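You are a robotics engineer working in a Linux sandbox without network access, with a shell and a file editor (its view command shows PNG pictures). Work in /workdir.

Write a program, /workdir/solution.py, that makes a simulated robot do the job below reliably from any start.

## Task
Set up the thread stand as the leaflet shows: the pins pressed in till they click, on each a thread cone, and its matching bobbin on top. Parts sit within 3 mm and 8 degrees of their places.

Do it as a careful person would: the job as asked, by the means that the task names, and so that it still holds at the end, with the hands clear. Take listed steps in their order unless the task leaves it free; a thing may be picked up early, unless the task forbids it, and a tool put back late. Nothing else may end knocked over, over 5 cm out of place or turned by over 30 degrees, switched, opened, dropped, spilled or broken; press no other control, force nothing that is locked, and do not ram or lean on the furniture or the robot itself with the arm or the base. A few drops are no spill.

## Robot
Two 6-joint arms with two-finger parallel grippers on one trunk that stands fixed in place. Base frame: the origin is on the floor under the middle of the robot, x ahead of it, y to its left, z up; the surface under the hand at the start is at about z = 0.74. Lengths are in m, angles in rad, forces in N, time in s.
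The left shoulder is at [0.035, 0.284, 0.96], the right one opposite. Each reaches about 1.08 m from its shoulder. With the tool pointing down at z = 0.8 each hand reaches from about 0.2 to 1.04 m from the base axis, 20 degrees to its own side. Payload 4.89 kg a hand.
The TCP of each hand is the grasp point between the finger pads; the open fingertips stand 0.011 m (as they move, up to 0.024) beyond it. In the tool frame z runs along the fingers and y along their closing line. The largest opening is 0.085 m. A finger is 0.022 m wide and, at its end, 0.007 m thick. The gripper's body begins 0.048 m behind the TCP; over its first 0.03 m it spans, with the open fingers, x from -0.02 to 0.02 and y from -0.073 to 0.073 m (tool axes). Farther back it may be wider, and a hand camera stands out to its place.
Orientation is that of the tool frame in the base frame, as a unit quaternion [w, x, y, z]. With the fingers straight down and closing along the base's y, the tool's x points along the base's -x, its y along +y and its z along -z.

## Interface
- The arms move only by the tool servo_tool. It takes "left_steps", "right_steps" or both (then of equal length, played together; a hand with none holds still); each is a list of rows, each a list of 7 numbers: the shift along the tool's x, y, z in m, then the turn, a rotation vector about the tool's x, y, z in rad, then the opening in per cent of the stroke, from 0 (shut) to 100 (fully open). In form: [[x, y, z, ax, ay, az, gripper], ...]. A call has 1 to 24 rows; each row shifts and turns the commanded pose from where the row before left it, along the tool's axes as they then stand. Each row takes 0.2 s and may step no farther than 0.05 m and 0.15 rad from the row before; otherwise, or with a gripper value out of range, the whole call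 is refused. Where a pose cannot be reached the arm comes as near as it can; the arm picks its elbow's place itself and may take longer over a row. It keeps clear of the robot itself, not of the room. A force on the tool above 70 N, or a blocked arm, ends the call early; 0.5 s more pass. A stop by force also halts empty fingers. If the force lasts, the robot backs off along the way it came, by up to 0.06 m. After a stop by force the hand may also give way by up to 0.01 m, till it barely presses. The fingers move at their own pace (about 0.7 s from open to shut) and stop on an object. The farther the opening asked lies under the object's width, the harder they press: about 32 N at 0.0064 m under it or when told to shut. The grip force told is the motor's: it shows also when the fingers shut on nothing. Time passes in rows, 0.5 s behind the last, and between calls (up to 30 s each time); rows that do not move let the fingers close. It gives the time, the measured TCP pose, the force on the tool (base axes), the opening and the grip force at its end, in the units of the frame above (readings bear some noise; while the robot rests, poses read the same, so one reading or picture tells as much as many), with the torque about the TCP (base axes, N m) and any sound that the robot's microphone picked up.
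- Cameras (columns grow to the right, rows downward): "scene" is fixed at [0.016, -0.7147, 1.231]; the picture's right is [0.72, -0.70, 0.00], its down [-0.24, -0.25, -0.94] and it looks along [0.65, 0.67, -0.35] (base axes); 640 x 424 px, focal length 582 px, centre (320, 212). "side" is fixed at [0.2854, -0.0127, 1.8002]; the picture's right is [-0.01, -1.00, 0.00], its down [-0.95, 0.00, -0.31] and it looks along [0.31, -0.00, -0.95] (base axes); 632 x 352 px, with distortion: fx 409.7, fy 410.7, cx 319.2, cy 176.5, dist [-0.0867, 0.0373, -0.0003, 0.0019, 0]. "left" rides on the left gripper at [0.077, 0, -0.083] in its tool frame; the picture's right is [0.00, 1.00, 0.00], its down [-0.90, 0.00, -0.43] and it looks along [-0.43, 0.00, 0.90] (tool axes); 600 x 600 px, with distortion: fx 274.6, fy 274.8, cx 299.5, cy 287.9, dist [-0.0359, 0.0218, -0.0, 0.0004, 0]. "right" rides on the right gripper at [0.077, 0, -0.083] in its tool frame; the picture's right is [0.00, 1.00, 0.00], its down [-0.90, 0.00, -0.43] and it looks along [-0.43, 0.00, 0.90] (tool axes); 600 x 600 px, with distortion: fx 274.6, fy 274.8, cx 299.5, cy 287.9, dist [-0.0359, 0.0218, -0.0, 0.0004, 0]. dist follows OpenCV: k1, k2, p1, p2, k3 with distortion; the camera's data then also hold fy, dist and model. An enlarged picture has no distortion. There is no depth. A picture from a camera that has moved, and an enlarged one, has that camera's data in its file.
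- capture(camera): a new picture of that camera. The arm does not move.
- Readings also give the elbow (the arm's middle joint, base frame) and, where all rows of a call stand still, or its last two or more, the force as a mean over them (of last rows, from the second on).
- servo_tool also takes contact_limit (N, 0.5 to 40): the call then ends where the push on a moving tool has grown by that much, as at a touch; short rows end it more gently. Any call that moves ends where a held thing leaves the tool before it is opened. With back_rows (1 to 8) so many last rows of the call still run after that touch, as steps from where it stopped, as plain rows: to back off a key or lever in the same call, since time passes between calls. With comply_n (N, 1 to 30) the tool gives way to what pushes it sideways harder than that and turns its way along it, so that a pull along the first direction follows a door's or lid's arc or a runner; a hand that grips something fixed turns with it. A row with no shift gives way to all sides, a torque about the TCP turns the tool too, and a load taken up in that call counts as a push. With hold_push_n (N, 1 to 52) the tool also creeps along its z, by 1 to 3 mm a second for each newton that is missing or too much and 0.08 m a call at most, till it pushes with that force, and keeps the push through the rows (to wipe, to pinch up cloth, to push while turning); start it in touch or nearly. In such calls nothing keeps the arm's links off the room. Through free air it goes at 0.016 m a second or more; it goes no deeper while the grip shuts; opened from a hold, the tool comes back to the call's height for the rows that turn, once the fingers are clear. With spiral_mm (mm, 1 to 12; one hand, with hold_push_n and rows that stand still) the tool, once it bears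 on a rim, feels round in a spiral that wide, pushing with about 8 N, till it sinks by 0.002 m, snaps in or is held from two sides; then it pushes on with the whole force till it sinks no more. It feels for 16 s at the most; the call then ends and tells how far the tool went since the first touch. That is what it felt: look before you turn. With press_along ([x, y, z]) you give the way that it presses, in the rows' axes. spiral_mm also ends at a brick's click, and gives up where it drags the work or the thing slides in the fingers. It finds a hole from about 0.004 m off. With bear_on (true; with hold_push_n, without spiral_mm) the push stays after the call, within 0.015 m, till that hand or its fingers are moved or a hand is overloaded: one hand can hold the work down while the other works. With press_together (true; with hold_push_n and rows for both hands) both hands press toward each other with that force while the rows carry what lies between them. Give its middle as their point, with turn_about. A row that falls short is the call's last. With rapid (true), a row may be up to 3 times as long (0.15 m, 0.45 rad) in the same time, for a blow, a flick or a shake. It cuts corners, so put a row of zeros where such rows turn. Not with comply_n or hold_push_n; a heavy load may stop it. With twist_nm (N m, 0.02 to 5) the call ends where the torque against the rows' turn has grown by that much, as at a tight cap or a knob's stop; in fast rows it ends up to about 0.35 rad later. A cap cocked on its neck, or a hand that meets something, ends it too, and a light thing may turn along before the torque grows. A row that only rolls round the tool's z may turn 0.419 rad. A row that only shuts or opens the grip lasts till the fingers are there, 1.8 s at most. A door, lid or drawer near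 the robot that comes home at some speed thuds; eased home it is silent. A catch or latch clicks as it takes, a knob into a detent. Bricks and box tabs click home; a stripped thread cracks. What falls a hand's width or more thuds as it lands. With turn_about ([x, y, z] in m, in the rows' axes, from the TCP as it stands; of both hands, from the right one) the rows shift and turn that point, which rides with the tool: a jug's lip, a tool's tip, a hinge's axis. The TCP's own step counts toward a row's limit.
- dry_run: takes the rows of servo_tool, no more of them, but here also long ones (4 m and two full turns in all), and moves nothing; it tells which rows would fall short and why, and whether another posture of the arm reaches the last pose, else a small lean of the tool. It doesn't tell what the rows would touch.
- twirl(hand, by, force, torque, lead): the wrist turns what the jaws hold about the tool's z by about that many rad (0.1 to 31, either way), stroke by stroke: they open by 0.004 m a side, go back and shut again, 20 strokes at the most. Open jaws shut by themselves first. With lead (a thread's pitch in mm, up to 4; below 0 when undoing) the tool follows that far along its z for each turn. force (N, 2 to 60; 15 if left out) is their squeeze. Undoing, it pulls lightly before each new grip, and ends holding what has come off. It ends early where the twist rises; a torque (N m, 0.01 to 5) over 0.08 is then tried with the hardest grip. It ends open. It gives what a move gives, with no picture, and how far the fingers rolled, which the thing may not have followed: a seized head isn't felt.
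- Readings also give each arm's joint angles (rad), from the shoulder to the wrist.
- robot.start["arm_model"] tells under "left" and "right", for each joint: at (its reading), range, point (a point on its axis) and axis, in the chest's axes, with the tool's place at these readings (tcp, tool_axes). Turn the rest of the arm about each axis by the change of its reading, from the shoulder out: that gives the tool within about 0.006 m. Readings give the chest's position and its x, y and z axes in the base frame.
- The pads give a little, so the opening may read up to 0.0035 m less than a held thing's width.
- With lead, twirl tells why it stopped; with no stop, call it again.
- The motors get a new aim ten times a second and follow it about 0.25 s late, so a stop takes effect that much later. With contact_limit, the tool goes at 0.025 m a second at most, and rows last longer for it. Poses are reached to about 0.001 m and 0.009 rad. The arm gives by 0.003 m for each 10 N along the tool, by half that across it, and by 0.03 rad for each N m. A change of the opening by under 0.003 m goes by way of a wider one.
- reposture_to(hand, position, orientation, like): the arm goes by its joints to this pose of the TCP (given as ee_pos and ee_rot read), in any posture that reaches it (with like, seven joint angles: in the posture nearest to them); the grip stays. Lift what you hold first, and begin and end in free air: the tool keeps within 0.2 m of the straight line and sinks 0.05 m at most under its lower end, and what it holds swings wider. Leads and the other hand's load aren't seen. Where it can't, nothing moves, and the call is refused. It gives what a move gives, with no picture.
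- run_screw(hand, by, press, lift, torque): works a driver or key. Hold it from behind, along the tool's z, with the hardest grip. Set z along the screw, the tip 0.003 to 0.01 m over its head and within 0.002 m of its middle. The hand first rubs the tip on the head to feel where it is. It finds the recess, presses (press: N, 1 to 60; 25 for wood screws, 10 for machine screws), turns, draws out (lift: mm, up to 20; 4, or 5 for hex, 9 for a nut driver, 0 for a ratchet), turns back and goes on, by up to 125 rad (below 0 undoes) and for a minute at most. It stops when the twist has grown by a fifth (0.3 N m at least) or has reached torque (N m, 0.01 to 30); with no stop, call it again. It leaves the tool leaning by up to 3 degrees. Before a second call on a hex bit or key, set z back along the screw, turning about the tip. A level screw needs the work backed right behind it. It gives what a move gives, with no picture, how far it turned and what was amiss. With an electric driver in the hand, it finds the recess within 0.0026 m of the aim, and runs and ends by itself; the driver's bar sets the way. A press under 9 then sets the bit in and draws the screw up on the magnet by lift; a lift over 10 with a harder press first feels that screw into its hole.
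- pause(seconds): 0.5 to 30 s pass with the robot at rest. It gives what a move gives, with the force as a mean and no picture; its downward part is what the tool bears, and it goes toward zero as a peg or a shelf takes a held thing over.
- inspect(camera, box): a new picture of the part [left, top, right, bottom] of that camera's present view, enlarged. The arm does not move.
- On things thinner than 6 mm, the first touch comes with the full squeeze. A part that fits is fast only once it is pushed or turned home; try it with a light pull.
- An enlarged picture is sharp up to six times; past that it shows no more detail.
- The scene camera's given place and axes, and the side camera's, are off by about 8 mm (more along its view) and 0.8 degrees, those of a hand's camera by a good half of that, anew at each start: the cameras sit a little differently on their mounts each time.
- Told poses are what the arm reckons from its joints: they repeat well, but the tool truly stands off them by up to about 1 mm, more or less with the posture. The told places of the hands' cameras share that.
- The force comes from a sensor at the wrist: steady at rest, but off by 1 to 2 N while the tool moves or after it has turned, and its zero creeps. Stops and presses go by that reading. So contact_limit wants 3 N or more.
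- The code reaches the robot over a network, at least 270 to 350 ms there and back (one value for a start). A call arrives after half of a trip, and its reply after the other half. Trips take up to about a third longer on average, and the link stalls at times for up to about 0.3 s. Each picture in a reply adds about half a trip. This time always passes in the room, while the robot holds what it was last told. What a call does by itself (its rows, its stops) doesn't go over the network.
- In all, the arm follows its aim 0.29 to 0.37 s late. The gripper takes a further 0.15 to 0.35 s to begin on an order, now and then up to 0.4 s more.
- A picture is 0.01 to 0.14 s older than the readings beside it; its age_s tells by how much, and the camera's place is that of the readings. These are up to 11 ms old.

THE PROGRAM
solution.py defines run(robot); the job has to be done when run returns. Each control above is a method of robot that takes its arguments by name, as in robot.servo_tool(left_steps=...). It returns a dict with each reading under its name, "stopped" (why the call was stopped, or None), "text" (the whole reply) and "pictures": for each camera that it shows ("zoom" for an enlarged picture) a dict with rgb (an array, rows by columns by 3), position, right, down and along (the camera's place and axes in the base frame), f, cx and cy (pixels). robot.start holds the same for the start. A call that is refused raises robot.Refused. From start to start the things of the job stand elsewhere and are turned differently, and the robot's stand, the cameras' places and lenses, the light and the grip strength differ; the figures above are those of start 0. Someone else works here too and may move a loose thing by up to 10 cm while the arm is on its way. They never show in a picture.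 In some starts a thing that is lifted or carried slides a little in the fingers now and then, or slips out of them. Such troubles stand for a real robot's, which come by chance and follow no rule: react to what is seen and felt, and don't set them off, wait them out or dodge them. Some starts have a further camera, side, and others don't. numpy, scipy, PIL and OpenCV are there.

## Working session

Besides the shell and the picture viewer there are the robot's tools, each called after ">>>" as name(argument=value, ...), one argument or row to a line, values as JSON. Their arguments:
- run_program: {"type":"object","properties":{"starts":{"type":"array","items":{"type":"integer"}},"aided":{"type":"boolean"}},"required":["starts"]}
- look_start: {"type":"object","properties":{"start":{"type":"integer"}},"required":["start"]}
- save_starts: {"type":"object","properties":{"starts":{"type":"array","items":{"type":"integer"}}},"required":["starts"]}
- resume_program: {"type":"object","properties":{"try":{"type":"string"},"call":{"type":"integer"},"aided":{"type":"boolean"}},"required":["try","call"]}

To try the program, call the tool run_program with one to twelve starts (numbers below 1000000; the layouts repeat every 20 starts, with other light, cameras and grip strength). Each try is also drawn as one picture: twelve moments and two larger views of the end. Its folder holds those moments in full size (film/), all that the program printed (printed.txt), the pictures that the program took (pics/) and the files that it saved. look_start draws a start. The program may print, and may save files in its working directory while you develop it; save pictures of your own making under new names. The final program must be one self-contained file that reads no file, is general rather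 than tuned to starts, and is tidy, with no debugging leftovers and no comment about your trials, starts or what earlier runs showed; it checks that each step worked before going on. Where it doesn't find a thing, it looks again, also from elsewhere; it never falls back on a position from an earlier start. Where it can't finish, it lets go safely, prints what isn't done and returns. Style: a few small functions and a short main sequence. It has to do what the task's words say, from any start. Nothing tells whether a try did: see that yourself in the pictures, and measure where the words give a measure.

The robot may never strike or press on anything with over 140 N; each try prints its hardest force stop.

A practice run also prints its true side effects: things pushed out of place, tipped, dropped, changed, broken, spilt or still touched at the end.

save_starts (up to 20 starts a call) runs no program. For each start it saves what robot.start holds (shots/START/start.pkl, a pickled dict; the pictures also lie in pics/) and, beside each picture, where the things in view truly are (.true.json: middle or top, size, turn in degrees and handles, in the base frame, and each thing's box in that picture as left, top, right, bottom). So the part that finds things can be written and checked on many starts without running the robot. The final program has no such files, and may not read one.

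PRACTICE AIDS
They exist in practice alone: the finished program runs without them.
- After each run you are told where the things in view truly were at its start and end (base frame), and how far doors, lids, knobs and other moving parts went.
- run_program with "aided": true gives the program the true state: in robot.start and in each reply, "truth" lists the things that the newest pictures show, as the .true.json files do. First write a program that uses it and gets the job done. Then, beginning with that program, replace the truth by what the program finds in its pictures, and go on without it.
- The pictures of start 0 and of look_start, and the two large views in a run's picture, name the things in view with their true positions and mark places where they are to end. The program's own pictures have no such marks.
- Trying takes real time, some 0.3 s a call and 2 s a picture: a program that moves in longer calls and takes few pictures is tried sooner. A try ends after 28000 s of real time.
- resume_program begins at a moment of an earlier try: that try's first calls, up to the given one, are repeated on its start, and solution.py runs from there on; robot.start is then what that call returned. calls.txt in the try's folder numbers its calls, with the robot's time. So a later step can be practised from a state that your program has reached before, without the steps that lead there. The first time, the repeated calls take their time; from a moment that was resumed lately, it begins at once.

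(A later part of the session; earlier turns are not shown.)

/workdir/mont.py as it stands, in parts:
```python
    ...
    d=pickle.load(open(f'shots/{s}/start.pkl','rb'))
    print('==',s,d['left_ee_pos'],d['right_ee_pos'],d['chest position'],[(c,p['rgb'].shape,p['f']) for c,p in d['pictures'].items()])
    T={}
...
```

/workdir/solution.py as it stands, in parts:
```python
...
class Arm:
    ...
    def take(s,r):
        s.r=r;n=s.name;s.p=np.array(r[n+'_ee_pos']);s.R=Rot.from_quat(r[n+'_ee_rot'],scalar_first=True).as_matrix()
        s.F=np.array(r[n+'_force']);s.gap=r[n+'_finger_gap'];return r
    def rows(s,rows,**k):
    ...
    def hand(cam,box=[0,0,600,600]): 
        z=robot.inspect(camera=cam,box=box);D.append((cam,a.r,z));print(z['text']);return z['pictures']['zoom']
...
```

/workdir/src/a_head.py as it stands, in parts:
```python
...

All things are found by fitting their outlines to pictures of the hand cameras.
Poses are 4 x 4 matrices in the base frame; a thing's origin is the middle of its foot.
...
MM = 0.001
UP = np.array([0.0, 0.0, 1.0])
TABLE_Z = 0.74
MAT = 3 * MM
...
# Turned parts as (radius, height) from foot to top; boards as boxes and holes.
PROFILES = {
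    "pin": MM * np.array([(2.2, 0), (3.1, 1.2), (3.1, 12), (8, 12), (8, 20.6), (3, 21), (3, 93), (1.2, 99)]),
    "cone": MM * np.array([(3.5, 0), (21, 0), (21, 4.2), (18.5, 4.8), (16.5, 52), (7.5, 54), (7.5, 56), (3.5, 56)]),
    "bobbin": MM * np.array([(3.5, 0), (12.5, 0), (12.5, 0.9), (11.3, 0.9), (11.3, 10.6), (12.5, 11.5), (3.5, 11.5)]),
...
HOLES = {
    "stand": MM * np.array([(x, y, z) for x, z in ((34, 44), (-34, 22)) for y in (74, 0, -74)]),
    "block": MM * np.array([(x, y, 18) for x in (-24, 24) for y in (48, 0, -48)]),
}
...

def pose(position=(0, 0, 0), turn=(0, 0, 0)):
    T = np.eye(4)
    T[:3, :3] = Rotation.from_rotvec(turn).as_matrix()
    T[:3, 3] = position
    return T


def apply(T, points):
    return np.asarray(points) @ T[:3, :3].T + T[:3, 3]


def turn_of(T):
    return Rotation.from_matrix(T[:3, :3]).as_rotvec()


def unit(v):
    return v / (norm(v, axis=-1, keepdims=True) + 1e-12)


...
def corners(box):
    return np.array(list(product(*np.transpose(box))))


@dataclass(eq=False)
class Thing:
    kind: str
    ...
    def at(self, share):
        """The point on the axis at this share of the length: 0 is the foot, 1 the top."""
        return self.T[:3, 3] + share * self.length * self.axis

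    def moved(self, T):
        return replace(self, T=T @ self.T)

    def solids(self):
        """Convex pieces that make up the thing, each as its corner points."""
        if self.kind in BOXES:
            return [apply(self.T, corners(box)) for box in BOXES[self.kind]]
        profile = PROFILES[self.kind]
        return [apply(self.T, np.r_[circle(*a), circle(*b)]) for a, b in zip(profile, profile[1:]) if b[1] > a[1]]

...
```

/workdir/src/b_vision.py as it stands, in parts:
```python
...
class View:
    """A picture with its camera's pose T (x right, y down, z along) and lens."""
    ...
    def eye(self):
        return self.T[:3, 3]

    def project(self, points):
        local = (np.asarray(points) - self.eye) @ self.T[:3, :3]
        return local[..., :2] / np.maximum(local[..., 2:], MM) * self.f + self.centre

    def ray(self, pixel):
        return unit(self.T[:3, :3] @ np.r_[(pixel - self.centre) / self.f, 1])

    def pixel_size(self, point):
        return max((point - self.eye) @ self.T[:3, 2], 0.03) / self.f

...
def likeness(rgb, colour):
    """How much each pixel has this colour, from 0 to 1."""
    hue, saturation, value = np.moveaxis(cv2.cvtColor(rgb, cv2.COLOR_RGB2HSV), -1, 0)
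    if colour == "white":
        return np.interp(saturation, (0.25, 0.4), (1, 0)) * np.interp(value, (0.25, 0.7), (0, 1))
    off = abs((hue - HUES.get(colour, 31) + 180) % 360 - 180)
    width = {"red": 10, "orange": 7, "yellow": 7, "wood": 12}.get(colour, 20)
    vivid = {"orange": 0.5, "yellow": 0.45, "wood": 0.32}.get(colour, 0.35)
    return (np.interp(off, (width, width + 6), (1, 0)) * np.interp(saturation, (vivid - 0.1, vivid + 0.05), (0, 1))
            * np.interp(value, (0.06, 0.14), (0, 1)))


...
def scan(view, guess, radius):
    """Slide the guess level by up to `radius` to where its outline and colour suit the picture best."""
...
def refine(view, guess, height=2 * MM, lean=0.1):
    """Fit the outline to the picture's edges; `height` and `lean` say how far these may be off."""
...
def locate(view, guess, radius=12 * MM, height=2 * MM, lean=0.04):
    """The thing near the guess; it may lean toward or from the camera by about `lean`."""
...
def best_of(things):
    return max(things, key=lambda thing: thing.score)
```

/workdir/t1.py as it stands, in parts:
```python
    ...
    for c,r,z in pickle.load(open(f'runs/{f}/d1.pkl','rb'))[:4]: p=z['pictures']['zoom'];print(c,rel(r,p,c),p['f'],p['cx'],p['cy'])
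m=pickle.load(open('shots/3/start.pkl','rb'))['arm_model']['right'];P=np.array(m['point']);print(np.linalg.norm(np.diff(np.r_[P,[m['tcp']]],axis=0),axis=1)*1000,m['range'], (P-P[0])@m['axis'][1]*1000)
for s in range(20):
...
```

```bash
cd /workdir; python - <<'E'
s=open('src/a_head.py').read()
s=s.replace('''PROFILES = {
''','''PROFILES = {
    "hole": MM * np.array([(3.5, -0.01), (3.5, 0)]),
''')
s=s.replace('''@dataclass(eq=False)
class Thing:''','''def tool_pose(position, yaw=0.0, pitch=0.0, roll=0.0):
    """Fingers down and camera toward the robot at zero angles; pitch raises the camera."""
    return pose(position, yaw * UP) @ pose(turn=(0, np.pi + pitch, 0)) @ pose(turn=(roll, 0, 0))


@dataclass(eq=False)
class Thing:''')
s=s.replace('''    def solids(self):''','''    def holes(self):
        return [Thing("hole", "dark", self.T @ pose(hole)) for hole in HOLES[self.kind]]

    def solids(self):''')
open('src/a_head.py','w').write(s)
s=open('src/b_vision.py').read()
s=s.replace('''    if colour == "white":''','''    if colour == "dark":
        return np.interp(value, (0.25, 0.45), (1, 0))
    if colour == "white":''')
s=s.replace('''    def ray(self, pixel):
        return unit(self.T[:3, :3] @ np.r_[(pixel - self.centre) / self.f, 1])
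''','''    def rays(self, pixels):
        return np.c_[(pixels - self.centre) / self.f, np.ones(len(pixels))] @ self.T[:3, :3].T
''')
s+='''

def patches(view, colour, level):
    """Places, about 6 cm apart, where the picture shows this colour on a level plane."""
    mask = cv2.erode((likeness(view.rgb, colour) > 0.5).astype(np.uint8), np.ones((3, 3)))
    rays = view.rays(np.argwhere(mask)[:, ::-1])
    spots = (view.eye + rays * (level - view.eye[2]) / np.minimum(rays[:, 2:], -0.1))[:, :2]
    _, cell, count = np.unique(np.round(spots / 0.06) @ (1, 1000), return_inverse=True, return_counts=True)
    return [spots[cell == i].mean(0) for i in np.flatnonzero(count > 20)]


def search(view, guesses, radius=0.035):
    """The best fit to be had from these rough guesses."""
    rough = sorted((scan(view, guess, radius) for guess in guesses), key=lambda thing: thing.score)
    return [locate(view, thing, height=4 * MM) for thing in rough[-3:]]
'''
open('src/b_vision.py','w').write(s)
E
cat > src/c_hand.py <<'E'


# ---------------------------------------------------------------- the arms

OPEN = 0.085
CAMERA = pose((0.077, 0, -0.083), (0, -np.arcsin(0.43), 0)) @ pose(turn=np.pi / 2 * UP)


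class Hand:
    """One arm: the pose it was last sent to, what it holds, and its camera."""

    def __init__(self, robot, name):
        self.robot, self.name, self.side = robot, name, 1 if name == "left" else -1
        self.base = np.add(robot.start["chest position"], robot.start["arm_model"][name]["point"][0])
        self.lens = robot.start["pictures"][name]
        self.mount_error = np.eye(4)
        self.reading_error = np.zeros(3)
        self.load = None
        self.read(robot.start)
        self.T, self.opening = self.measured(), min(self.gap, OPEN)

    def read(self, reply):
        self.reply = reply
        self.gap = reply[self.name + "_finger_gap"]
        self.force = np.array(reply[self.name + "_force"])

    def measured(self):
        turn = Rotation.from_quat(np.roll(self.reply[self.name + "_ee_rot"], -1)).as_rotvec()
        return pose(self.reply[self.name + "_ee_pos"] - self.reading_error, turn)

    @property
    def held(self):
        return self.load.moved(self.T) if self.load else None

    def wrist(self, T):
        """For a tool pose: the arm's heading, the wrist's three joints, and whether the arm gets there."""
        last = apply(T, (0, 0, -0.242))
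        x, y, _ = last - self.base
        heading = np.arctan2(y, x) + self.side * np.arcsin(0.134 / max(np.hypot(x, y), 0.134))
        across = np.array([-np.sin(heading), np.cos(heading), 0])
        link = np.cross(T[:3, 2], across)
        middle = last - 0.1 * unit(link)
        first = middle + 0.134 * self.side * across
        reached = 0.25 < norm(first - self.base) < 0.805 and norm(link) > 0.45 and unit(link) @ T[:3, 0] < 0.985
        return heading, np.array([first, middle, last]), reached

    def reaches(self, T):
        return self.wrist(T)[2]

    def coordinates(self, T):
        """Position, yaw, pitch and roll, the yaw counted the way that the wrist can turn."""
        yaw, pitch, roll = Rotation.from_matrix(T[:3, :3] * (-1, 1, -1)).as_euler("ZYX")
        heading = self.wrist(T)[0]
        return np.r_[T[:3, 3], heading + (yaw - heading + np.pi) % (2 * np.pi) - np.pi, pitch, -roll]

    def path(self, start, goal):
        a, b = self.coordinates(start), self.coordinates(goal)
        count = 1 + int(max(norm((b - a)[:3]) / 0.04, norm((b - a)[3:]) / 0.125))
        return [tool_pose(c[:3], *c[3:]) for c in np.linspace(a, b, count + 1)[1:]]

    def move(self, *goals, opening=None, **options):
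        """Go through the poses in straight lines; False if something stopped the arm."""
        self.opening = self.opening if opening is None else opening
        poses = [self.T]
        for goal in goals:
            poses += self.path(poses[-1], goal)
        steps = [inv(a) @ b for a, b in zip(poses, poses[1:])]
        rows = [np.r_[step[:3, 3], turn_of(step), min(100, 100 * self.opening / OPEN)].tolist() for step in steps]
        for i in range(0, len(rows), 24):
            self.read(self.robot.servo_tool(**{self.name + "_steps": rows[i:i + 24]}, **options))
            if self.reply["stopped"] or "hold_push_n" in options:
                self.T = self.measured()
                return False
        self.T = poses[-1]
        return True

    def rise(self, distance, **options):
        return self.move(pose(distance * UP) @ self.T, **options)

    def set_jaws(self, opening):
        self.move(self.T, opening=opening)

    def look(self, points, margin=15 * MM):
        """An enlarged picture around the points."""
        whole = View(None, self.T @ CAMERA @ self.mount_error, self.lens["f"],
                     np.array([self.lens["cx"], self.lens["cy"]]), self.T, self.gap)
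        size = min(self.lens["rgb"].shape[:2])
        pixels = np.clip(whole.project(points), 0, size)
        half = np.clip(np.ptp(pixels, axis=0).max() / 2 + margin / whole.pixel_size(np.mean(points, 0)), size / 12, size / 2)
        middle = np.clip((pixels.min(0) + pixels.max(0)) / 2, half, size - half)
        box = np.r_[middle - half, middle + half].astype(int).tolist()
        picture = self.robot.inspect(camera=self.name, box=box)["pictures"]["zoom"]
        axes = np.transpose([picture[key] for key in ("right", "down", "along")])
        camera = pose(picture["position"], turn_of(axes))
        self.T = camera @ inv(CAMERA)
        self.reading_error += (self.measured() - self.T)[:3, 3] / 4
        return View(picture["rgb"].astype(np.float32) / 255, camera @ self.mount_error, picture["f"],
                    np.array([picture["cx"], picture["cy"]]) - 0.5, self.T, self.gap, self.held)

    def viewpoint(self, target, distance, yaw=0.0, pitch=0.0):
        """A pose in reach from which the camera has a free sight of the target."""
        T = tool_pose(target, yaw, pitch) @ pose((-0.04, 0, -distance))
        inward = unit((self.base - target) * (1, 1, 0))
        return next(filter(self.reaches, (pose(d * inward) @ T for d in np.arange(0, 0.4, 0.01))), T)

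    def park(self):
        self.move(tool_pose((0.42, 0.52 * self.side, TABLE_Z + 0.3)), opening=OPEN)


def calibrate(hand, stand):
    """Find how the camera really sits on the hand, from the stand's holes seen from all round."""
    sights = []
    for yaw, pitch in ((0, 0), (1.4, 0.45), (0.7, -0.35), (-0.7, -0.35), (-1.4, 0.45)):
        goal = hand.viewpoint(stand.at(1), 0.13, hand.side * yaw, pitch)
        hand.move(goal, goal)
        view = hand.look(np.vstack(stand.solids()))
        for i, hole in enumerate(refine(view, scan(view, stand, 0.03), 10 * MM, 0.02).holes()):
            seen = refine(view, hole, 0.01 * MM, 1e-4)
            if seen.score > 0.7:
                sights.append((view, i, view.project(seen.at(0))))

    def misses(x):
        holes = apply(stand.T @ pose(x[6:9], x[9:]), HOLES["stand"])
        error = pose(x[:3], x[3:6])
        angles = [(replace(view, T=view.T @ error).project(holes[i]) - pixel) / view.f for view, i, pixel in sights]
        return np.r_[np.ravel(angles) / 5e-4, x / 0.02]

    fit = least_squares(misses, np.zeros(12), loss="cauchy", f_scale=2, x_scale=MM)
    print('CAL', len(sights), fit.x * 1000, np.percentile(abs(fit.fun[:-12]), [50, 90, 100]))
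    hand.mount_error = hand.mount_error @ pose(fit.x[:3], fit.x[3:6])
    return replace(stand, T=stand.T @ pose(fit.x[6:9], fit.x[9:]))
E
cat > src/z_log.py <<'E'


import pickle as _pickle, time as _time
np.set_printoptions(precision=2, suppress=True, linewidth=220)
_LOG = []
_look = Hand.look
def _logged_look(self, *a, **k):
    import sys
    v = _look(self, *a, **k)
    _LOG.append(dict(T=v.T, f=v.f, centre=v.centre, tool=v.tool, gap=v.gap, hand=self.name, by=sys._getframe(1).f_code.co_name,
                     held=None if v.held is None else (v.held.kind, v.held.colour, v.held.T)))
    _pickle.dump(_LOG, open('views.pkl', 'wb'))
    return v
Hand.look = _logged_look
E
cat > p5.py <<'E'
def run(robot):
    L,R=Hand(robot,'left'),Hand(robot,'right')
    L.park()
    def over(h,x,y):
        t=np.array([x,y,TABLE_Z]);h.move(h.viewpoint(t,.28));return h.look(t+corners([(-.13,-.24,0),(.13,.24,0)]),0)
    v=over(R,.68,0)
    t=time.time()
    stand=best_of(search(v,[Thing('stand','wood',pose((*p,TABLE_Z+MAT),a*UP)) for p in patches(v,'wood',TABLE_Z+.03) for a in np.arange(-2,3)*.1]))
    print('stand',stand.at(0)*1000,turn_of(stand.T),stand.score,time.time()-t)
    for h in (R,L):
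        s=calibrate(h,stand);print(h.name,s.at(0)*1000,turn_of(s.T)*1000,h.reading_error*1000)
        t=s.at(0)+(.26,0,.1);h.move(h.viewpoint(t,.36,-.35*h.side,-.7));h.look(t+corners([(0,-.24,-.1),(0,.24,.1)]),0)
        for x,y in ((.55,.12),(.78,.12),(.78,.35),(.55,.35)): over(h,x,y*h.side)
        if h is R: h.park()
import time
E
cat src/[a-z]_*.py p5.py > solution.py
```

```text
(no output)
```

>>> run_program(
  starts=[15],
)

```text
start 15: the program ran to its end; ended at 81 s after 44 calls; force stops 0; side effects: none; picture: runs/007_start15/film.png
truly, at the start (base frame, m): red thread cone middle [0.719, 0.205, 0.771], turned -67.0 degrees; large red bobbin middle [0.887, -0.494, 0.749], turned 151.0 degrees; orange thread cone middle [0.606, -0.094, 0.771], turned -120.0 degrees; large orange bobbin middle [0.737, -0.393, 0.749], turned -85.0 degrees; yellow thread cone middle [0.875, -0.035, 0.771], turned 177.0 degrees; large yellow bobbin middle [0.603, -0.246, 0.749], turned 35.0 degrees; green thread cone middle [0.783, 0.222, 0.771], turned -180.0 degrees; large green bobbin middle [0.77, -0.5, 0.749], turned -102.0 degrees; blue thread cone middle [0.685, 0.118, 0.771], turned -94.0 degrees; large blue bobbin middle [0.546, -0.172, 0.749], turned 63.0 degrees; purple thread cone middle [0.809, 0.098, 0.771], turned 13.0 degrees; large purple bobbin middle [0.817, -0.479, 0.749], turned -10.0 degrees; spool pin middle [0.788, -0.317, 0.798], turned -90.0 degrees; spool pin middle [0.788, -0.365, 0.798], turned -90.0 degrees; spool pin middle [0.788, -0.413, 0.798], turned -90.0 degrees; spool pin middle [0.836, -0.317, 0.798], turned -90.0 degrees
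truly, at the end (base frame, m): red thread cone middle [0.719, 0.205, 0.771], turned -67.0 degrees; large red bobbin middle [0.887, -0.494, 0.749], turned 151.0 degrees; orange thread cone middle [0.606, -0.094, 0.771], turned -120.0 degrees; large orange bobbin middle [0.737, -0.393, 0.749], turned -85.0 degrees; yellow thread cone middle [0.875, -0.035, 0.771], turned 177.0 degrees; large yellow bobbin middle [0.603, -0.246, 0.749], turned 35.0 degrees; green thread cone middle [0.783, 0.222, 0.771], turned -180.0 degrees; large green bobbin middle [0.77, -0.5, 0.749], turned -102.0 degrees; blue thread cone middle [0.685, 0.118, 0.771], turned -94.0 degrees; large blue bobbin middle [0.546, -0.172, 0.749], turned 63.0 degrees; purple thread cone middle [0.809, 0.098, 0.771], turned 13.0 degrees; large purple bobbin middle [0.817, -0.479, 0.749], turned -10.0 degrees; spool pin middle [0.788, -0.317, 0.798], turned -90.0 degrees; spool pin middle [0.788, -0.365, 0.798], turned -90.0 degrees; spool pin middle [0.788, -0.413, 0.798], turned -90.0 degrees; spool pin middle [0.836, -0.317, 0.798], turned -90.0 degrees
stand [ 744.26 -130.15  744.31] [-0.01  0.    0.  ] 0.7452118992805481 3.16699481010437
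CAL 26 [ -0.29  -6.29  -1.27  -1.14  -4.15  14.12  -6.5   -0.79  -1.76   8.67   0.32 -13.46] [0.74 1.45 3.98]
right [ 737.76 -130.98  742.57] [  2.45   2.83 -10.01] [-0.74  0.92  0.45]
CAL 26 [ 2.02  0.03  0.56  0.42 -8.18 -2.77 -7.22 -0.5  -0.71  6.24 -0.57 -2.2 ] [0.45 1.42 3.26]
left [ 737.04 -130.68  743.62] [0.04 1.98 1.26] [ 0.03  0.56 -0.28]
```

```bash
cd /workdir; python - <<'E'
s=open('src/c_hand.py').read()
s=s.replace('''    for yaw, pitch in ((0, 0), (1.4, 0.45), (0.7, -0.35), (-0.7, -0.35), (-1.4, 0.45)):
        goal = hand.viewpoint(stand.at(1), 0.13, hand.side * yaw, pitch)''','''    for aside, yaw, pitch in ((0.11, 0, 0), (0, 1.5, 0.45), (0, 0.8, -0.4), (-0.08, 0, 0), (0, -0.8, -0.4), (0, -1.5, 0.45)):
        goal = hand.viewpoint(stand.at(1) + (0, hand.side * aside, 0), 0.13, hand.side * yaw, pitch)''')
s=s.replace("x / 0.02]","x / 0.01]")
open('src/c_hand.py','w').write(s)
E
cat src/[a-z]_*.py p5.py > solution.py
```

```text
(no output)
```

>>> run_program(
  starts=[2,3,5,7,10,12,18,19],
)

```text
start 2: the program crashed; ended at 28 s after 15 calls; force stops 0; side effects: thread leaflet is still touched; picture: runs/008_start2/film.png
truly, at the start (base frame, m): red thread cone middle [0.698, 0.311, 0.771], turned -133.0 degrees; large red bobbin middle [0.749, -0.449, 0.746], turned -151.0 degrees; orange thread cone middle [0.48, 0.051, 0.771], turned -86.0 degrees; large orange bobbin middle [0.572, -0.285, 0.749], turned -53.0 degrees; yellow thread cone middle [0.501, 0.117, 0.771], turned 124.0 degrees; large yellow bobbin middle [0.57, -0.398, 0.749], turned -141.0 degrees; green thread cone middle [0.776, -0.028, 0.771], turned 177.0 degrees; large green bobbin middle [0.513, -0.332, 0.749], turned 142.0 degrees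; blue thread cone middle [0.448, 0.239, 0.771], turned -149.0 degrees; large blue bobbin middle [0.763, 0.024, 0.749], turned 101.0 degrees; purple thread cone middle [0.66, 0.167, 0.771], turned -131.0 degrees; large purple bobbin middle [0.445, -0.265, 0.748], turned 81.0 degrees; spool pin middle [0.688, -0.217, 0.798], turned -90.0 degrees; spool pin middle [0.688, -0.265, 0.798], turned -90.0 degrees; spool pin middle [0.688, -0.313, 0.798], turned -90.0 degrees; spool pin middle [0.736, -0.217, 0.798], turned -90.0 degrees
truly, at the end (base frame, m): red thread cone middle [0.698, 0.311, 0.771], turned -133.0 degrees; large red bobbin middle [0.749, -0.449, 0.746], turned -151.0 degrees; orange thread cone middle [0.48, 0.051, 0.771], turned -86.0 degrees; large orange bobbin middle [0.572, -0.285, 0.749], turned -53.0 degrees; yellow thread cone middle [0.501, 0.117, 0.771], turned 124.0 degrees; large yellow bobbin middle [0.57, -0.398, 0.749], turned -141.0 degrees; green thread cone middle [0.776, -0.028, 0.771], turned 177.0 degrees; large green bobbin middle [0.513, -0.332, 0.749], turned 142.0 degrees; blue thread cone middle [0.448, 0.239, 0.771], turned -149.0 degrees; large blue bobbin middle [0.763, 0.024, 0.749], turned 101.0 degrees; purple thread cone middle [0.66, 0.167, 0.771], turned -131.0 degrees; large purple bobbin middle [0.445, -0.265, 0.748], turned 81.0 degrees; spool pin middle [0.688, -0.217, 0.798], turned -90.0 degrees; spool pin middle [0.688, -0.265, 0.798], turned -90.0 degrees; spool pin middle [0.688, -0.313, 0.798], turned -90.0 degrees; spool pin middle [0.736, -0.217, 0.798], turned -90.0 degrees
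stand [1176.2   202.23  743.19] [ 0.04 -0.05 -0.19] 0.990347146987915 8.759639501571655
Traceback (most recent call last):
  File "solution.py", line 518, in run
    s=calibrate(h,stand);print(h.name,s.at(0)*1000,turn_of(s.T)*1000,h.reading_error*1000)
  File "solution.py", line 491, in calibrate
    print('CAL', len(sights), fit.x * 1000, np.percentile(abs(fit.fun[:-12]), [50, 90, 100]))
                                            ~~~~~~~~~~~~~^^^^^^^^^^^^^^^^^^^^^^^^^^^^^^^^^^^
IndexError: index -1 is out of bounds for axis 0 with size 0

start 3: the program crashed; ended at 74 s after 38 calls; force stops 0; side effects: none; picture: runs/008_start3/film.png
truly, at the start (base frame, m): red thread cone middle [0.664, 0.248, 0.771], turned 13.0 degrees; large red bobbin middle [0.533, -0.148, 0.749], turned 21.0 degrees; orange thread cone middle [0.774, -0.016, 0.771], turned -142.0 degrees; large orange bobbin middle [0.487, -0.183, 0.749], turned -29.0 degrees; yellow thread cone middle [0.561, 0.262, 0.771], turned 22.0 degrees; large yellow bobbin middle [0.742, -0.109, 0.749], turned 115.0 degrees; green thread cone middle [0.466, 0.076, 0.771], turned -23.0 degrees; large green bobbin middle [0.49, -0.259, 0.749], turned -90.0 degrees; blue thread cone middle [0.451, 0.173, 0.771], turned -64.0 degrees; large blue bobbin middle [0.53, -0.355, 0.749], turned -17.0 degrees; purple thread cone middle [0.679, 0.14, 0.771], turned 141.0 degrees; large purple bobbin middle [0.465, -0.333, 0.749], turned -53.0 degrees; spool pin middle [0.688, -0.217, 0.798], turned -90.0 degrees; spool pin middle [0.688, -0.265, 0.798], turned -90.0 degrees; spool pin middle [0.688, -0.313, 0.798], turned -90.0 degrees; spool pin middle [0.736, -0.217, 0.798], turned -90.0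 degrees
truly, at the end (base frame, m): red thread cone middle [0.664, 0.248, 0.771], turned 13.0 degrees; large red bobbin middle [0.533, -0.148, 0.749], turned 21.0 degrees; orange thread cone middle [0.774, -0.016, 0.771], turned -142.0 degrees; large orange bobbin middle [0.487, -0.183, 0.749], turned -29.0 degrees; yellow thread cone middle [0.561, 0.262, 0.771], turned 22.0 degrees; large yellow bobbin middle [0.742, -0.109, 0.749], turned 115.0 degrees; green thread cone middle [0.466, 0.076, 0.771], turned -23.0 degrees; large green bobbin middle [0.49, -0.259, 0.749], turned -90.0 degrees; blue thread cone middle [0.451, 0.173, 0.771], turned -64.0 degrees; large blue bobbin middle [0.53, -0.355, 0.749], turned -17.0 degrees; purple thread cone middle [0.679, 0.14, 0.771], turned 141.0 degrees; large purple bobbin middle [0.465, -0.333, 0.749], turned -53.0 degrees; spool pin middle [0.688, -0.217, 0.798], turned -90.0 degrees; spool pin middle [0.688, -0.265, 0.798], turned -90.0 degrees; spool pin middle [0.688, -0.313, 0.798], turned -90.0 degrees; spool pin middle [0.736, -0.217, 0.798], turned -90.0 degrees
stand [645.27 -34.09 740.88] [-0.01 -0.01  0.  ] 0.8566704988479614 7.961835861206055
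CAL 27 [ 1.09 -2.42 -3.23  5.71  9.3   3.36 -5.78  4.31  1.65  7.1   7.67  1.09] [1.01 5.42 7.74]
right [639.47 -29.78 742.45] [ 1.41 -0.69  2.49] [-1.08  0.48  0.56]
Traceback (most recent call last):
  File "solution.py", line 518, in run
    s=calibrate(h,stand);print(h.name,s.at(0)*1000,turn_of(s.T)*1000,h.reading_error*1000)
  File "solution.py", line 491, in calibrate
    print('CAL', len(sights), fit.x * 1000, np.percentile(abs(fit.fun[:-12]), [50, 90, 100]))
                                            ~~~~~~~~~~~~~^^^^^^^^^^^^^^^^^^^^^^^^^^^^^^^^^^^
IndexError: index -1 is out of bounds for axis 0 with size 0

start 5: the program ran to its end; ended at 90 s after 48 calls; force stops 0; side effects: none; picture: runs/008_start5/film.png
truly, at the start (base frame, m): red thread cone middle [0.686, 0.402, 0.771], turned -95.0 degrees; large red bobbin middle [0.762, -0.003, 0.749], turned -127.0 degrees; orange thread cone middle [0.773, 0.384, 0.771], turned -26.0 degrees; large orange bobbin middle [0.47, 0.182, 0.749], turned -27.0 degrees; yellow thread cone middle [0.513, 0.251, 0.771], turned -64.0 degrees; large yellow bobbin middle [0.441, -0.037, 0.748], turned -81.0 degrees; green thread cone middle [0.592, 0.246, 0.771], turned -17.0 degrees; large green bobbin middle [0.482, -0.115, 0.749], turned -145.0 degrees; blue thread cone middle [0.748, 0.075, 0.771], turned 87.0 degrees; large blue bobbin middle [0.509, 0.007, 0.749], turned 79.0 degrees; purple thread cone middle [0.523, 0.07, 0.771], turned 37.0 degrees; large purple bobbin middle [0.479, -0.192, 0.749], turned 99.0 degrees; spool pin middle [0.688, -0.117, 0.798], turned -90.0 degrees; spool pin middle [0.688, -0.165, 0.798], turned -90.0 degrees; spool pin middle [0.688, -0.213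, 0.798], turned -90.0 degrees; spool pin middle [0.736, -0.117, 0.798], turned -90.0 degrees
truly, at the end (base frame, m): red thread cone middle [0.686, 0.402, 0.771], turned -95.0 degrees; large red bobbin middle [0.762, -0.003, 0.749], turned -127.0 degrees; orange thread cone middle [0.773, 0.384, 0.771], turned -26.0 degrees; large orange bobbin middle [0.47, 0.182, 0.749], turned -27.0 degrees; yellow thread cone middle [0.513, 0.251, 0.771], turned -64.0 degrees; large yellow bobbin middle [0.441, -0.037, 0.748], turned -81.0 degrees; green thread cone middle [0.592, 0.246, 0.771], turned -17.0 degrees; large green bobbin middle [0.482, -0.115, 0.749], turned -145.0 degrees; blue thread cone middle [0.748, 0.075, 0.771], turned 87.0 degrees; large blue bobbin middle [0.509, 0.007, 0.749], turned 79.0 degrees; purple thread cone middle [0.523, 0.07, 0.771], turned 37.0 degrees; large purple bobbin middle [0.479, -0.192, 0.749], turned 99.0 degrees; spool pin middle [0.688, -0.117, 0.798], turned -90.0 degrees; spool pin middle [0.688, -0.165, 0.798], turned -90.0 degrees; spool pin middle [0.688, -0.213, 0.798], turned -90.0 degrees; spool pin middle [0.736, -0.117, 0.798], turned -90.0 degrees
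stand [634.7   71.65 753.19] [-0.   -0.    0.01] 0.9830714464187622 9.15957522392273
CAL 35 [ 0.12 -1.78 10.97  3.52 -2.62  3.4   2.39 -0.28 -9.96 -0.13  2.65 -4.32] [0.65 1.79 6.37]
right [637.13  71.37 743.24] [-1.   -1.38  1.31] [ 0.24 -1.04  0.47]
CAL 1 [-1.31 -1.5  -0.36  0.34 -0.3   0.02  1.52  1.3   0.31 -0.03  0.06 -0.07] [0. 0. 0.]
left [636.21  72.96 753.5 ] [-0.91 -3.97  5.56] [-0.3  -0.71 -0.3 ]

start 7: the program crashed; ended at 72 s after 38 calls; force stops 0; side effects: none; picture: runs/008_start7/film.png
truly, at the start (base frame, m): red thread cone middle [0.483, 0.103, 0.771], turned -39.0 degrees; large red bobbin middle [0.638, -0.464, 0.749], turned 178.0 degrees; orange thread cone middle [0.529, 0.196, 0.771], turned -5.0 degrees; large orange bobbin middle [0.449, -0.151, 0.749], turned 29.0 degrees; yellow thread cone middle [0.439, 0.035, 0.77], turned -76.0 degrees; large yellow bobbin middle [0.776, -0.473, 0.749], turned 124.0 degrees; green thread cone middle [0.709, 0.208, 0.771], turned 133.0 degrees; large green bobbin middle [0.474, -0.273, 0.749], turned 4.0 degrees; blue thread cone middle [0.771, -0.151, 0.771], turned -30.0 degrees; large blue bobbin middle [0.699, -0.468, 0.749], turned -174.0 degrees; purple thread cone middle [0.76, -0.243, 0.771], turned -98.0 degrees; large purple bobbin middle [0.532, -0.469, 0.749], turned -38.0 degrees; spool pin middle [0.688, -0.317, 0.798], turned -90.0 degrees; spool pin middle [0.688, -0.365, 0.798], turned -90.0 degrees; spool pin middle [0.688, -0.413, 0.798], turned -90.0 degrees; spool pin middle [0.736, -0.317, 0.798], turned -90.0 degrees
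truly, at the end (base frame, m): red thread cone middle [0.483, 0.103, 0.771], turned -39.0 degrees; large red bobbin middle [0.638, -0.464, 0.749], turned 178.0 degrees; orange thread cone middle [0.529, 0.196, 0.771], turned -5.0 degrees; large orange bobbin middle [0.449, -0.151, 0.749], turned 29.0 degrees; yellow thread cone middle [0.439, 0.035, 0.77], turned -76.0 degrees; large yellow bobbin middle [0.776, -0.473, 0.749], turned 124.0 degrees; green thread cone middle [0.709, 0.208, 0.771], turned 133.0 degrees; large green bobbin middle [0.474, -0.273, 0.749], turned 4.0 degrees; blue thread cone middle [0.771, -0.151, 0.771], turned -30.0 degrees; large blue bobbin middle [0.699, -0.468, 0.749], turned -174.0 degrees; purple thread cone middle [0.76, -0.243, 0.771], turned -98.0 degrees; large purple bobbin middle [0.532, -0.469, 0.749], turned -38.0 degrees; spool pin middle [0.688, -0.317, 0.798], turned -90.0 degrees; spool pin middle [0.688, -0.365, 0.798], turned -90.0 degrees; spool pin middle [0.688, -0.413, 0.798], turned -90.0 degrees; spool pin middle [0.736, -0.317, 0.798], turned -90.0 degrees
stand [ 635.15 -129.02  742.49] [ 0. -0. -0.] 0.8256543278694153 6.791429042816162
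CAL 31 [-1.43  1.89  1.81  1.92 -1.66 -1.06  1.72 -2.52 -0.31 -0.62  6.82  0.39] [0.54 1.33 2.35]
right [ 636.87 -131.54  742.18] [ 0.78  1.9  -1.65] [0.19 1.09 0.67]
Traceback (most recent call last):
  File "solution.py", line 518, in run
    s=calibrate(h,stand);print(h.name,s.at(0)*1000,turn_of(s.T)*1000,h.reading_error*1000)
  File "solution.py", line 491, in calibrate
    print('CAL', len(sights), fit.x * 1000, np.percentile(abs(fit.fun[:-12]), [50, 90, 100]))
                                            ~~~~~~~~~~~~~^^^^^^^^^^^^^^^^^^^^^^^^^^^^^^^^^^^
IndexError: index -1 is out of bounds for axis 0 with size 0

start 10: the program ran to its end; ended at 89 s after 48 calls; force stops 0; side effects: none; picture: runs/008_start10/film.png
truly, at the start (base frame, m): red thread cone middle [0.569, 0.332, 0.771], turned -137.0 degrees; large red bobbin middle [0.856, -0.314, 0.749], turned -65.0 degrees; orange thread cone middle [0.675, 0.21, 0.771], turned 14.0 degrees; large orange bobbin middle [0.886, -0.035, 0.749], turned 165.0 degrees; yellow thread cone middle [0.574, 0.189, 0.771], turned 87.0 degrees; large yellow bobbin middle [0.585, -0.152, 0.749], turned 169.0 degrees; green thread cone middle [0.75, 0.338, 0.771], turned -29.0 degrees; large green bobbin middle [0.714, -0.207, 0.749], turned 8.0 degrees; blue thread cone middle [0.833, 0.35, 0.771], turned 108.0 degrees; large blue bobbin middle [0.546, 0.05, 0.749], turned -103.0 degrees; purple thread cone middle [0.849, 0.129, 0.771], turned 2.0 degrees; large purple bobbin middle [0.67, -0.156, 0.749], turned -43.0 degrees; spool pin middle [0.788, -0.167, 0.798], turned -90.0 degrees; spool pin middle [0.788, -0.215, 0.798], turned -90.0 degrees; spool pin middle [0.788, -0.263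, 0.798], turned -90.0 degrees; spool pin middle [0.836, -0.167, 0.798], turned -90.0 degrees
truly, at the end (base frame, m): red thread cone middle [0.569, 0.332, 0.771], turned -137.0 degrees; large red bobbin middle [0.856, -0.314, 0.749], turned -65.0 degrees; orange thread cone middle [0.675, 0.21, 0.771], turned 14.0 degrees; large orange bobbin middle [0.886, -0.035, 0.749], turned 165.0 degrees; yellow thread cone middle [0.574, 0.189, 0.771], turned 87.0 degrees; large yellow bobbin middle [0.585, -0.152, 0.749], turned 169.0 degrees; green thread cone middle [0.75, 0.338, 0.771], turned -29.0 degrees; large green bobbin middle [0.714, -0.207, 0.749], turned 8.0 degrees; blue thread cone middle [0.833, 0.35, 0.771], turned 108.0 degrees; large blue bobbin middle [0.546, 0.05, 0.749], turned -103.0 degrees; purple thread cone middle [0.849, 0.129, 0.771], turned 2.0 degrees; large purple bobbin middle [0.67, -0.156, 0.749], turned -43.0 degrees; spool pin middle [0.788, -0.167, 0.798], turned -90.0 degrees; spool pin middle [0.788, -0.215, 0.798], turned -90.0 degrees; spool pin middle [0.788, -0.263, 0.798], turned -90.0 degrees; spool pin middle [0.836, -0.167, 0.798], turned -90.0 degrees
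stand [742.19  21.69 735.22] [-0.02  0.01 -0.01] 0.6366681456565857 6.978987216949463
CAL 1 [-3.57  0.26 -1.2  -0.03 -0.82 -0.09 -3.56 -0.02 -1.24  0.   -0.11 -0.  ] [0. 0. 0.]
right [738.62  21.68 734.01] [-19.16   8.8   -8.32] [-1.08  0.16  0.54]
CAL 10 [-1.38 -2.76  2.9   6.72 -2.46  7.62 -5.11 -2.81  7.7  19.2  -5.96  7.62] [0.22 0.45 0.54]
left [737.13  19.08 743.02] [ 0.04  2.94 -0.73] [-0.48  0.45 -0.26]

start 12: the program ran to its end; ended at 93 s after 48 calls; force stops 0; side effects: none; picture: runs/008_start12/film.png
truly, at the start (base frame, m): red thread cone middle [0.736, 0.274, 0.771], turned -71.0 degrees; large red bobbin middle [0.525, -0.48, 0.746], turned 0.0 degrees; orange thread cone middle [0.749, 0.08, 0.771], turned -38.0 degrees; large orange bobbin middle [0.659, -0.437, 0.749], turned 161.0 degrees; yellow thread cone middle [0.572, -0.056, 0.771], turned -97.0 degrees; large yellow bobbin middle [0.843, -0.024, 0.749], turned 143.0 degrees; green thread cone middle [0.695, 0.207, 0.771], turned -151.0 degrees; large green bobbin middle [0.52, -0.136, 0.749], turned 11.0 degrees; blue thread cone middle [0.49, 0.042, 0.77], turned -46.0 degrees; large blue bobbin middle [0.838, -0.35, 0.749], turned -54.0 degrees; purple thread cone middle [0.814, 0.176, 0.771], turned -61.0 degrees; large purple bobbin middle [0.823, -0.121, 0.749], turned 118.0 degrees; spool pin middle [0.738, -0.267, 0.798], turned -90.0 degrees; spool pin middle [0.738, -0.315, 0.798], turned -90.0 degrees; spool pin middle [0.738, -0.363, 0.798], turned -90.0 degrees; spool pin middle [0.786, -0.267, 0.798], turned -90.0 degrees
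truly, at the end (base frame, m): red thread cone middle [0.736, 0.274, 0.771], turned -71.0 degrees; large red bobbin middle [0.525, -0.48, 0.746], turned 0.0 degrees; orange thread cone middle [0.749, 0.08, 0.771], turned -38.0 degrees; large orange bobbin middle [0.659, -0.437, 0.749], turned 161.0 degrees; yellow thread cone middle [0.572, -0.056, 0.771], turned -97.0 degrees; large yellow bobbin middle [0.843, -0.024, 0.749], turned 143.0 degrees; green thread cone middle [0.695, 0.207, 0.771], turned -151.0 degrees; large green bobbin middle [0.52, -0.136, 0.749], turned 11.0 degrees; blue thread cone middle [0.49, 0.042, 0.77], turned -46.0 degrees; large blue bobbin middle [0.838, -0.35, 0.749], turned -54.0 degrees; purple thread cone middle [0.814, 0.176, 0.771], turned -61.0 degrees; large purple bobbin middle [0.823, -0.121, 0.749], turned 118.0 degrees; spool pin middle [0.738, -0.267, 0.798], turned -90.0 degrees; spool pin middle [0.738, -0.315, 0.798], turned -90.0 degrees; spool pin middle [0.738, -0.363, 0.798], turned -90.0 degrees; spool pin middle [0.786, -0.267, 0.798], turned -90.0 degrees
stand [690.74 -78.34 745.16] [-0.01  0.    0.  ] 0.8347947001457214 6.4042510986328125
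CAL 8 [-2.04 -2.42  0.06  8.78  3.81  7.11 -4.59  0.66 -2.28  8.76  3.98 -3.34] [0.45 1.17 2.22]
right [686.15 -77.69 742.89] [ 2.52  5.52 -2.04] [ 0.44 -1.57  0.73]
CAL 24 [ 0.77 -1.18 12.22  1.3   3.1  -9.41 -3.01 -0.14 -1.49  6.88 -0.03  0.52] [0.46 1.1  3.09]
left [687.73 -78.49 743.68] [0.65 1.51 1.83] [-0.28 -0.85 -0.3 ]

start 18: the program ran to its end; ended at 92 s after 48 calls; force stops 0; side effects: none; picture: runs/008_start18/film.png
truly, at the start (base frame, m): red thread cone middle [0.727, 0.269, 0.771], turned -138.0 degrees; large red bobbin middle [0.542, -0.422, 0.749], turned 124.0 degrees; orange thread cone middle [0.49, 0.142, 0.77], turned 50.0 degrees; large orange bobbin middle [0.823, -0.159, 0.749], turned 84.0 degrees; yellow thread cone middle [0.564, -0.132, 0.771], turned -151.0 degrees; large yellow bobbin middle [0.663, -0.354, 0.749], turned 46.0 degrees; green thread cone middle [0.825, -0.029, 0.771], turned 129.0 degrees; large green bobbin middle [0.831, -0.199, 0.749], turned -176.0 degrees; blue thread cone middle [0.797, 0.268, 0.771], turned 81.0 degrees; large blue bobbin middle [0.524, -0.359, 0.749], turned -68.0 degrees; purple thread cone middle [0.702, 0.195, 0.771], turned -116.0 degrees; large purple bobbin middle [0.74, -0.415, 0.749], turned -32.0 degrees; spool pin middle [0.738, -0.267, 0.798], turned -90.0 degrees; spool pin middle [0.738, -0.315, 0.798], turned -90.0 degrees; spool pin middle [0.738, -0.363, 0.798], turned -90.0 degrees; spool pin middle [0.786, -0.267, 0.798], turned -90.0 degrees
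truly, at the end (base frame, m): red thread cone middle [0.727, 0.269, 0.771], turned -138.0 degrees; large red bobbin middle [0.542, -0.422, 0.749], turned 124.0 degrees; orange thread cone middle [0.49, 0.142, 0.77], turned 50.0 degrees; large orange bobbin middle [0.823, -0.159, 0.749], turned 84.0 degrees; yellow thread cone middle [0.564, -0.132, 0.771], turned -151.0 degrees; large yellow bobbin middle [0.663, -0.354, 0.749], turned 46.0 degrees; green thread cone middle [0.825, -0.029, 0.771], turned 129.0 degrees; large green bobbin middle [0.831, -0.199, 0.749], turned -176.0 degrees; blue thread cone middle [0.797, 0.268, 0.771], turned 81.0 degrees; large blue bobbin middle [0.524, -0.359, 0.749], turned -68.0 degrees; purple thread cone middle [0.702, 0.195, 0.771], turned -116.0 degrees; large purple bobbin middle [0.74, -0.415, 0.749], turned -32.0 degrees; spool pin middle [0.738, -0.267, 0.798], turned -90.0 degrees; spool pin middle [0.738, -0.315, 0.798], turned -90.0 degrees; spool pin middle [0.738, -0.363, 0.798], turned -90.0 degrees; spool pin middle [0.786, -0.267, 0.798], turned -90.0 degrees
stand [682.66 -87.33 747.3 ] [-0.01  0.    0.  ] 0.7738810181617737 7.7054054737091064
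CAL 5 [4.66 1.34 0.06 2.41 2.45 1.54 2.82 6.56 0.1  6.09 2.38 1.3 ] [0.23 0.5  0.56]
right [685.46 -80.76 747.36] [0.79 3.22 4.46] [1.13 0.63 0.68]
CAL 27 [-0.97 -0.65  6.22  9.23  9.23  0.19  3.35  7.6  -4.    3.82  3.77 -4.36] [0.55 1.65 3.69]
left [685.99 -79.74 743.25] [-1.49  4.59 -1.2 ] [ 0.72 -0.22 -0.24]

start 19: the program ran to its end; ended at 89 s after 48 calls; force stops 0; side effects: none; picture: runs/008_start19/film.png
truly, at the start (base frame, m): red thread cone middle [0.758, 0.405, 0.771], turned 104.0 degrees; large red bobbin middle [0.816, 0.031, 0.749], turned -151.0 degrees; orange thread cone middle [0.503, 0.346, 0.771], turned 158.0 degrees; large orange bobbin middle [0.742, -0.281, 0.749], turned 172.0 degrees; yellow thread cone middle [0.506, 0.252, 0.771], turned -131.0 degrees; large yellow bobbin middle [0.541, 0.081, 0.749], turned -42.0 degrees; green thread cone middle [0.633, 0.352, 0.771], turned 16.0 degrees; large green bobbin middle [0.838, -0.067, 0.749], turned 86.0 degrees; blue thread cone middle [0.835, 0.166, 0.771], turned -97.0 degrees; large blue bobbin middle [0.532, -0.283, 0.749], turned -90.0 degrees; purple thread cone middle [0.788, 0.3, 0.771], turned 142.0 degrees; large purple bobbin middle [0.52, -0.241, 0.749], turned -70.0 degrees; spool pin middle [0.738, -0.117, 0.798], turned -90.0 degrees; spool pin middle [0.738, -0.165, 0.798], turned -90.0 degrees; spool pin middle [0.738, -0.213, 0.798], turned -90.0 degrees; spool pin middle [0.786, -0.117, 0.798], turned -90.0 degrees
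truly, at the end (base frame, m): red thread cone middle [0.758, 0.405, 0.771], turned 104.0 degrees; large red bobbin middle [0.816, 0.031, 0.749], turned -151.0 degrees; orange thread cone middle [0.503, 0.346, 0.771], turned 158.0 degrees; large orange bobbin middle [0.742, -0.281, 0.749], turned 172.0 degrees; yellow thread cone middle [0.506, 0.252, 0.771], turned -131.0 degrees; large yellow bobbin middle [0.541, 0.081, 0.749], turned -42.0 degrees; green thread cone middle [0.633, 0.352, 0.771], turned 16.0 degrees; large green bobbin middle [0.838, -0.067, 0.749], turned 86.0 degrees; blue thread cone middle [0.835, 0.166, 0.771], turned -97.0 degrees; large blue bobbin middle [0.532, -0.283, 0.749], turned -90.0 degrees; purple thread cone middle [0.788, 0.3, 0.771], turned 142.0 degrees; large purple bobbin middle [0.52, -0.241, 0.749], turned -70.0 degrees; spool pin middle [0.738, -0.117, 0.798], turned -90.0 degrees; spool pin middle [0.738, -0.165, 0.798], turned -90.0 degrees; spool pin middle [0.738, -0.213, 0.798], turned -90.0 degrees; spool pin middle [0.786, -0.117, 0.798], turned -90.0 degrees
stand [685.48  71.56 733.17] [-0.01  0.   -0.  ] 0.821600079536438 7.855453729629517
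CAL 26 [-0.33  5.95 -7.94  3.35 -1.16 -2.38  0.75 -0.86  9.24  4.11  2.86  2.38] [0.5  1.65 1.96]
right [686.24  70.76 742.41] [-1.88  4.79  0.17] [ 0.35 -0.83  0.65]
CAL 4 [ 4.1  -1.18  1.41 -4.52 -3.53  2.05  1.19 -1.4  11.14  8.73 -0.94  0.06] [0.09 0.15 0.2 ]
left [686.69  70.23 744.32] [ 2.74  0.98 -2.14] [-0.28 -0.38 -0.16]
```

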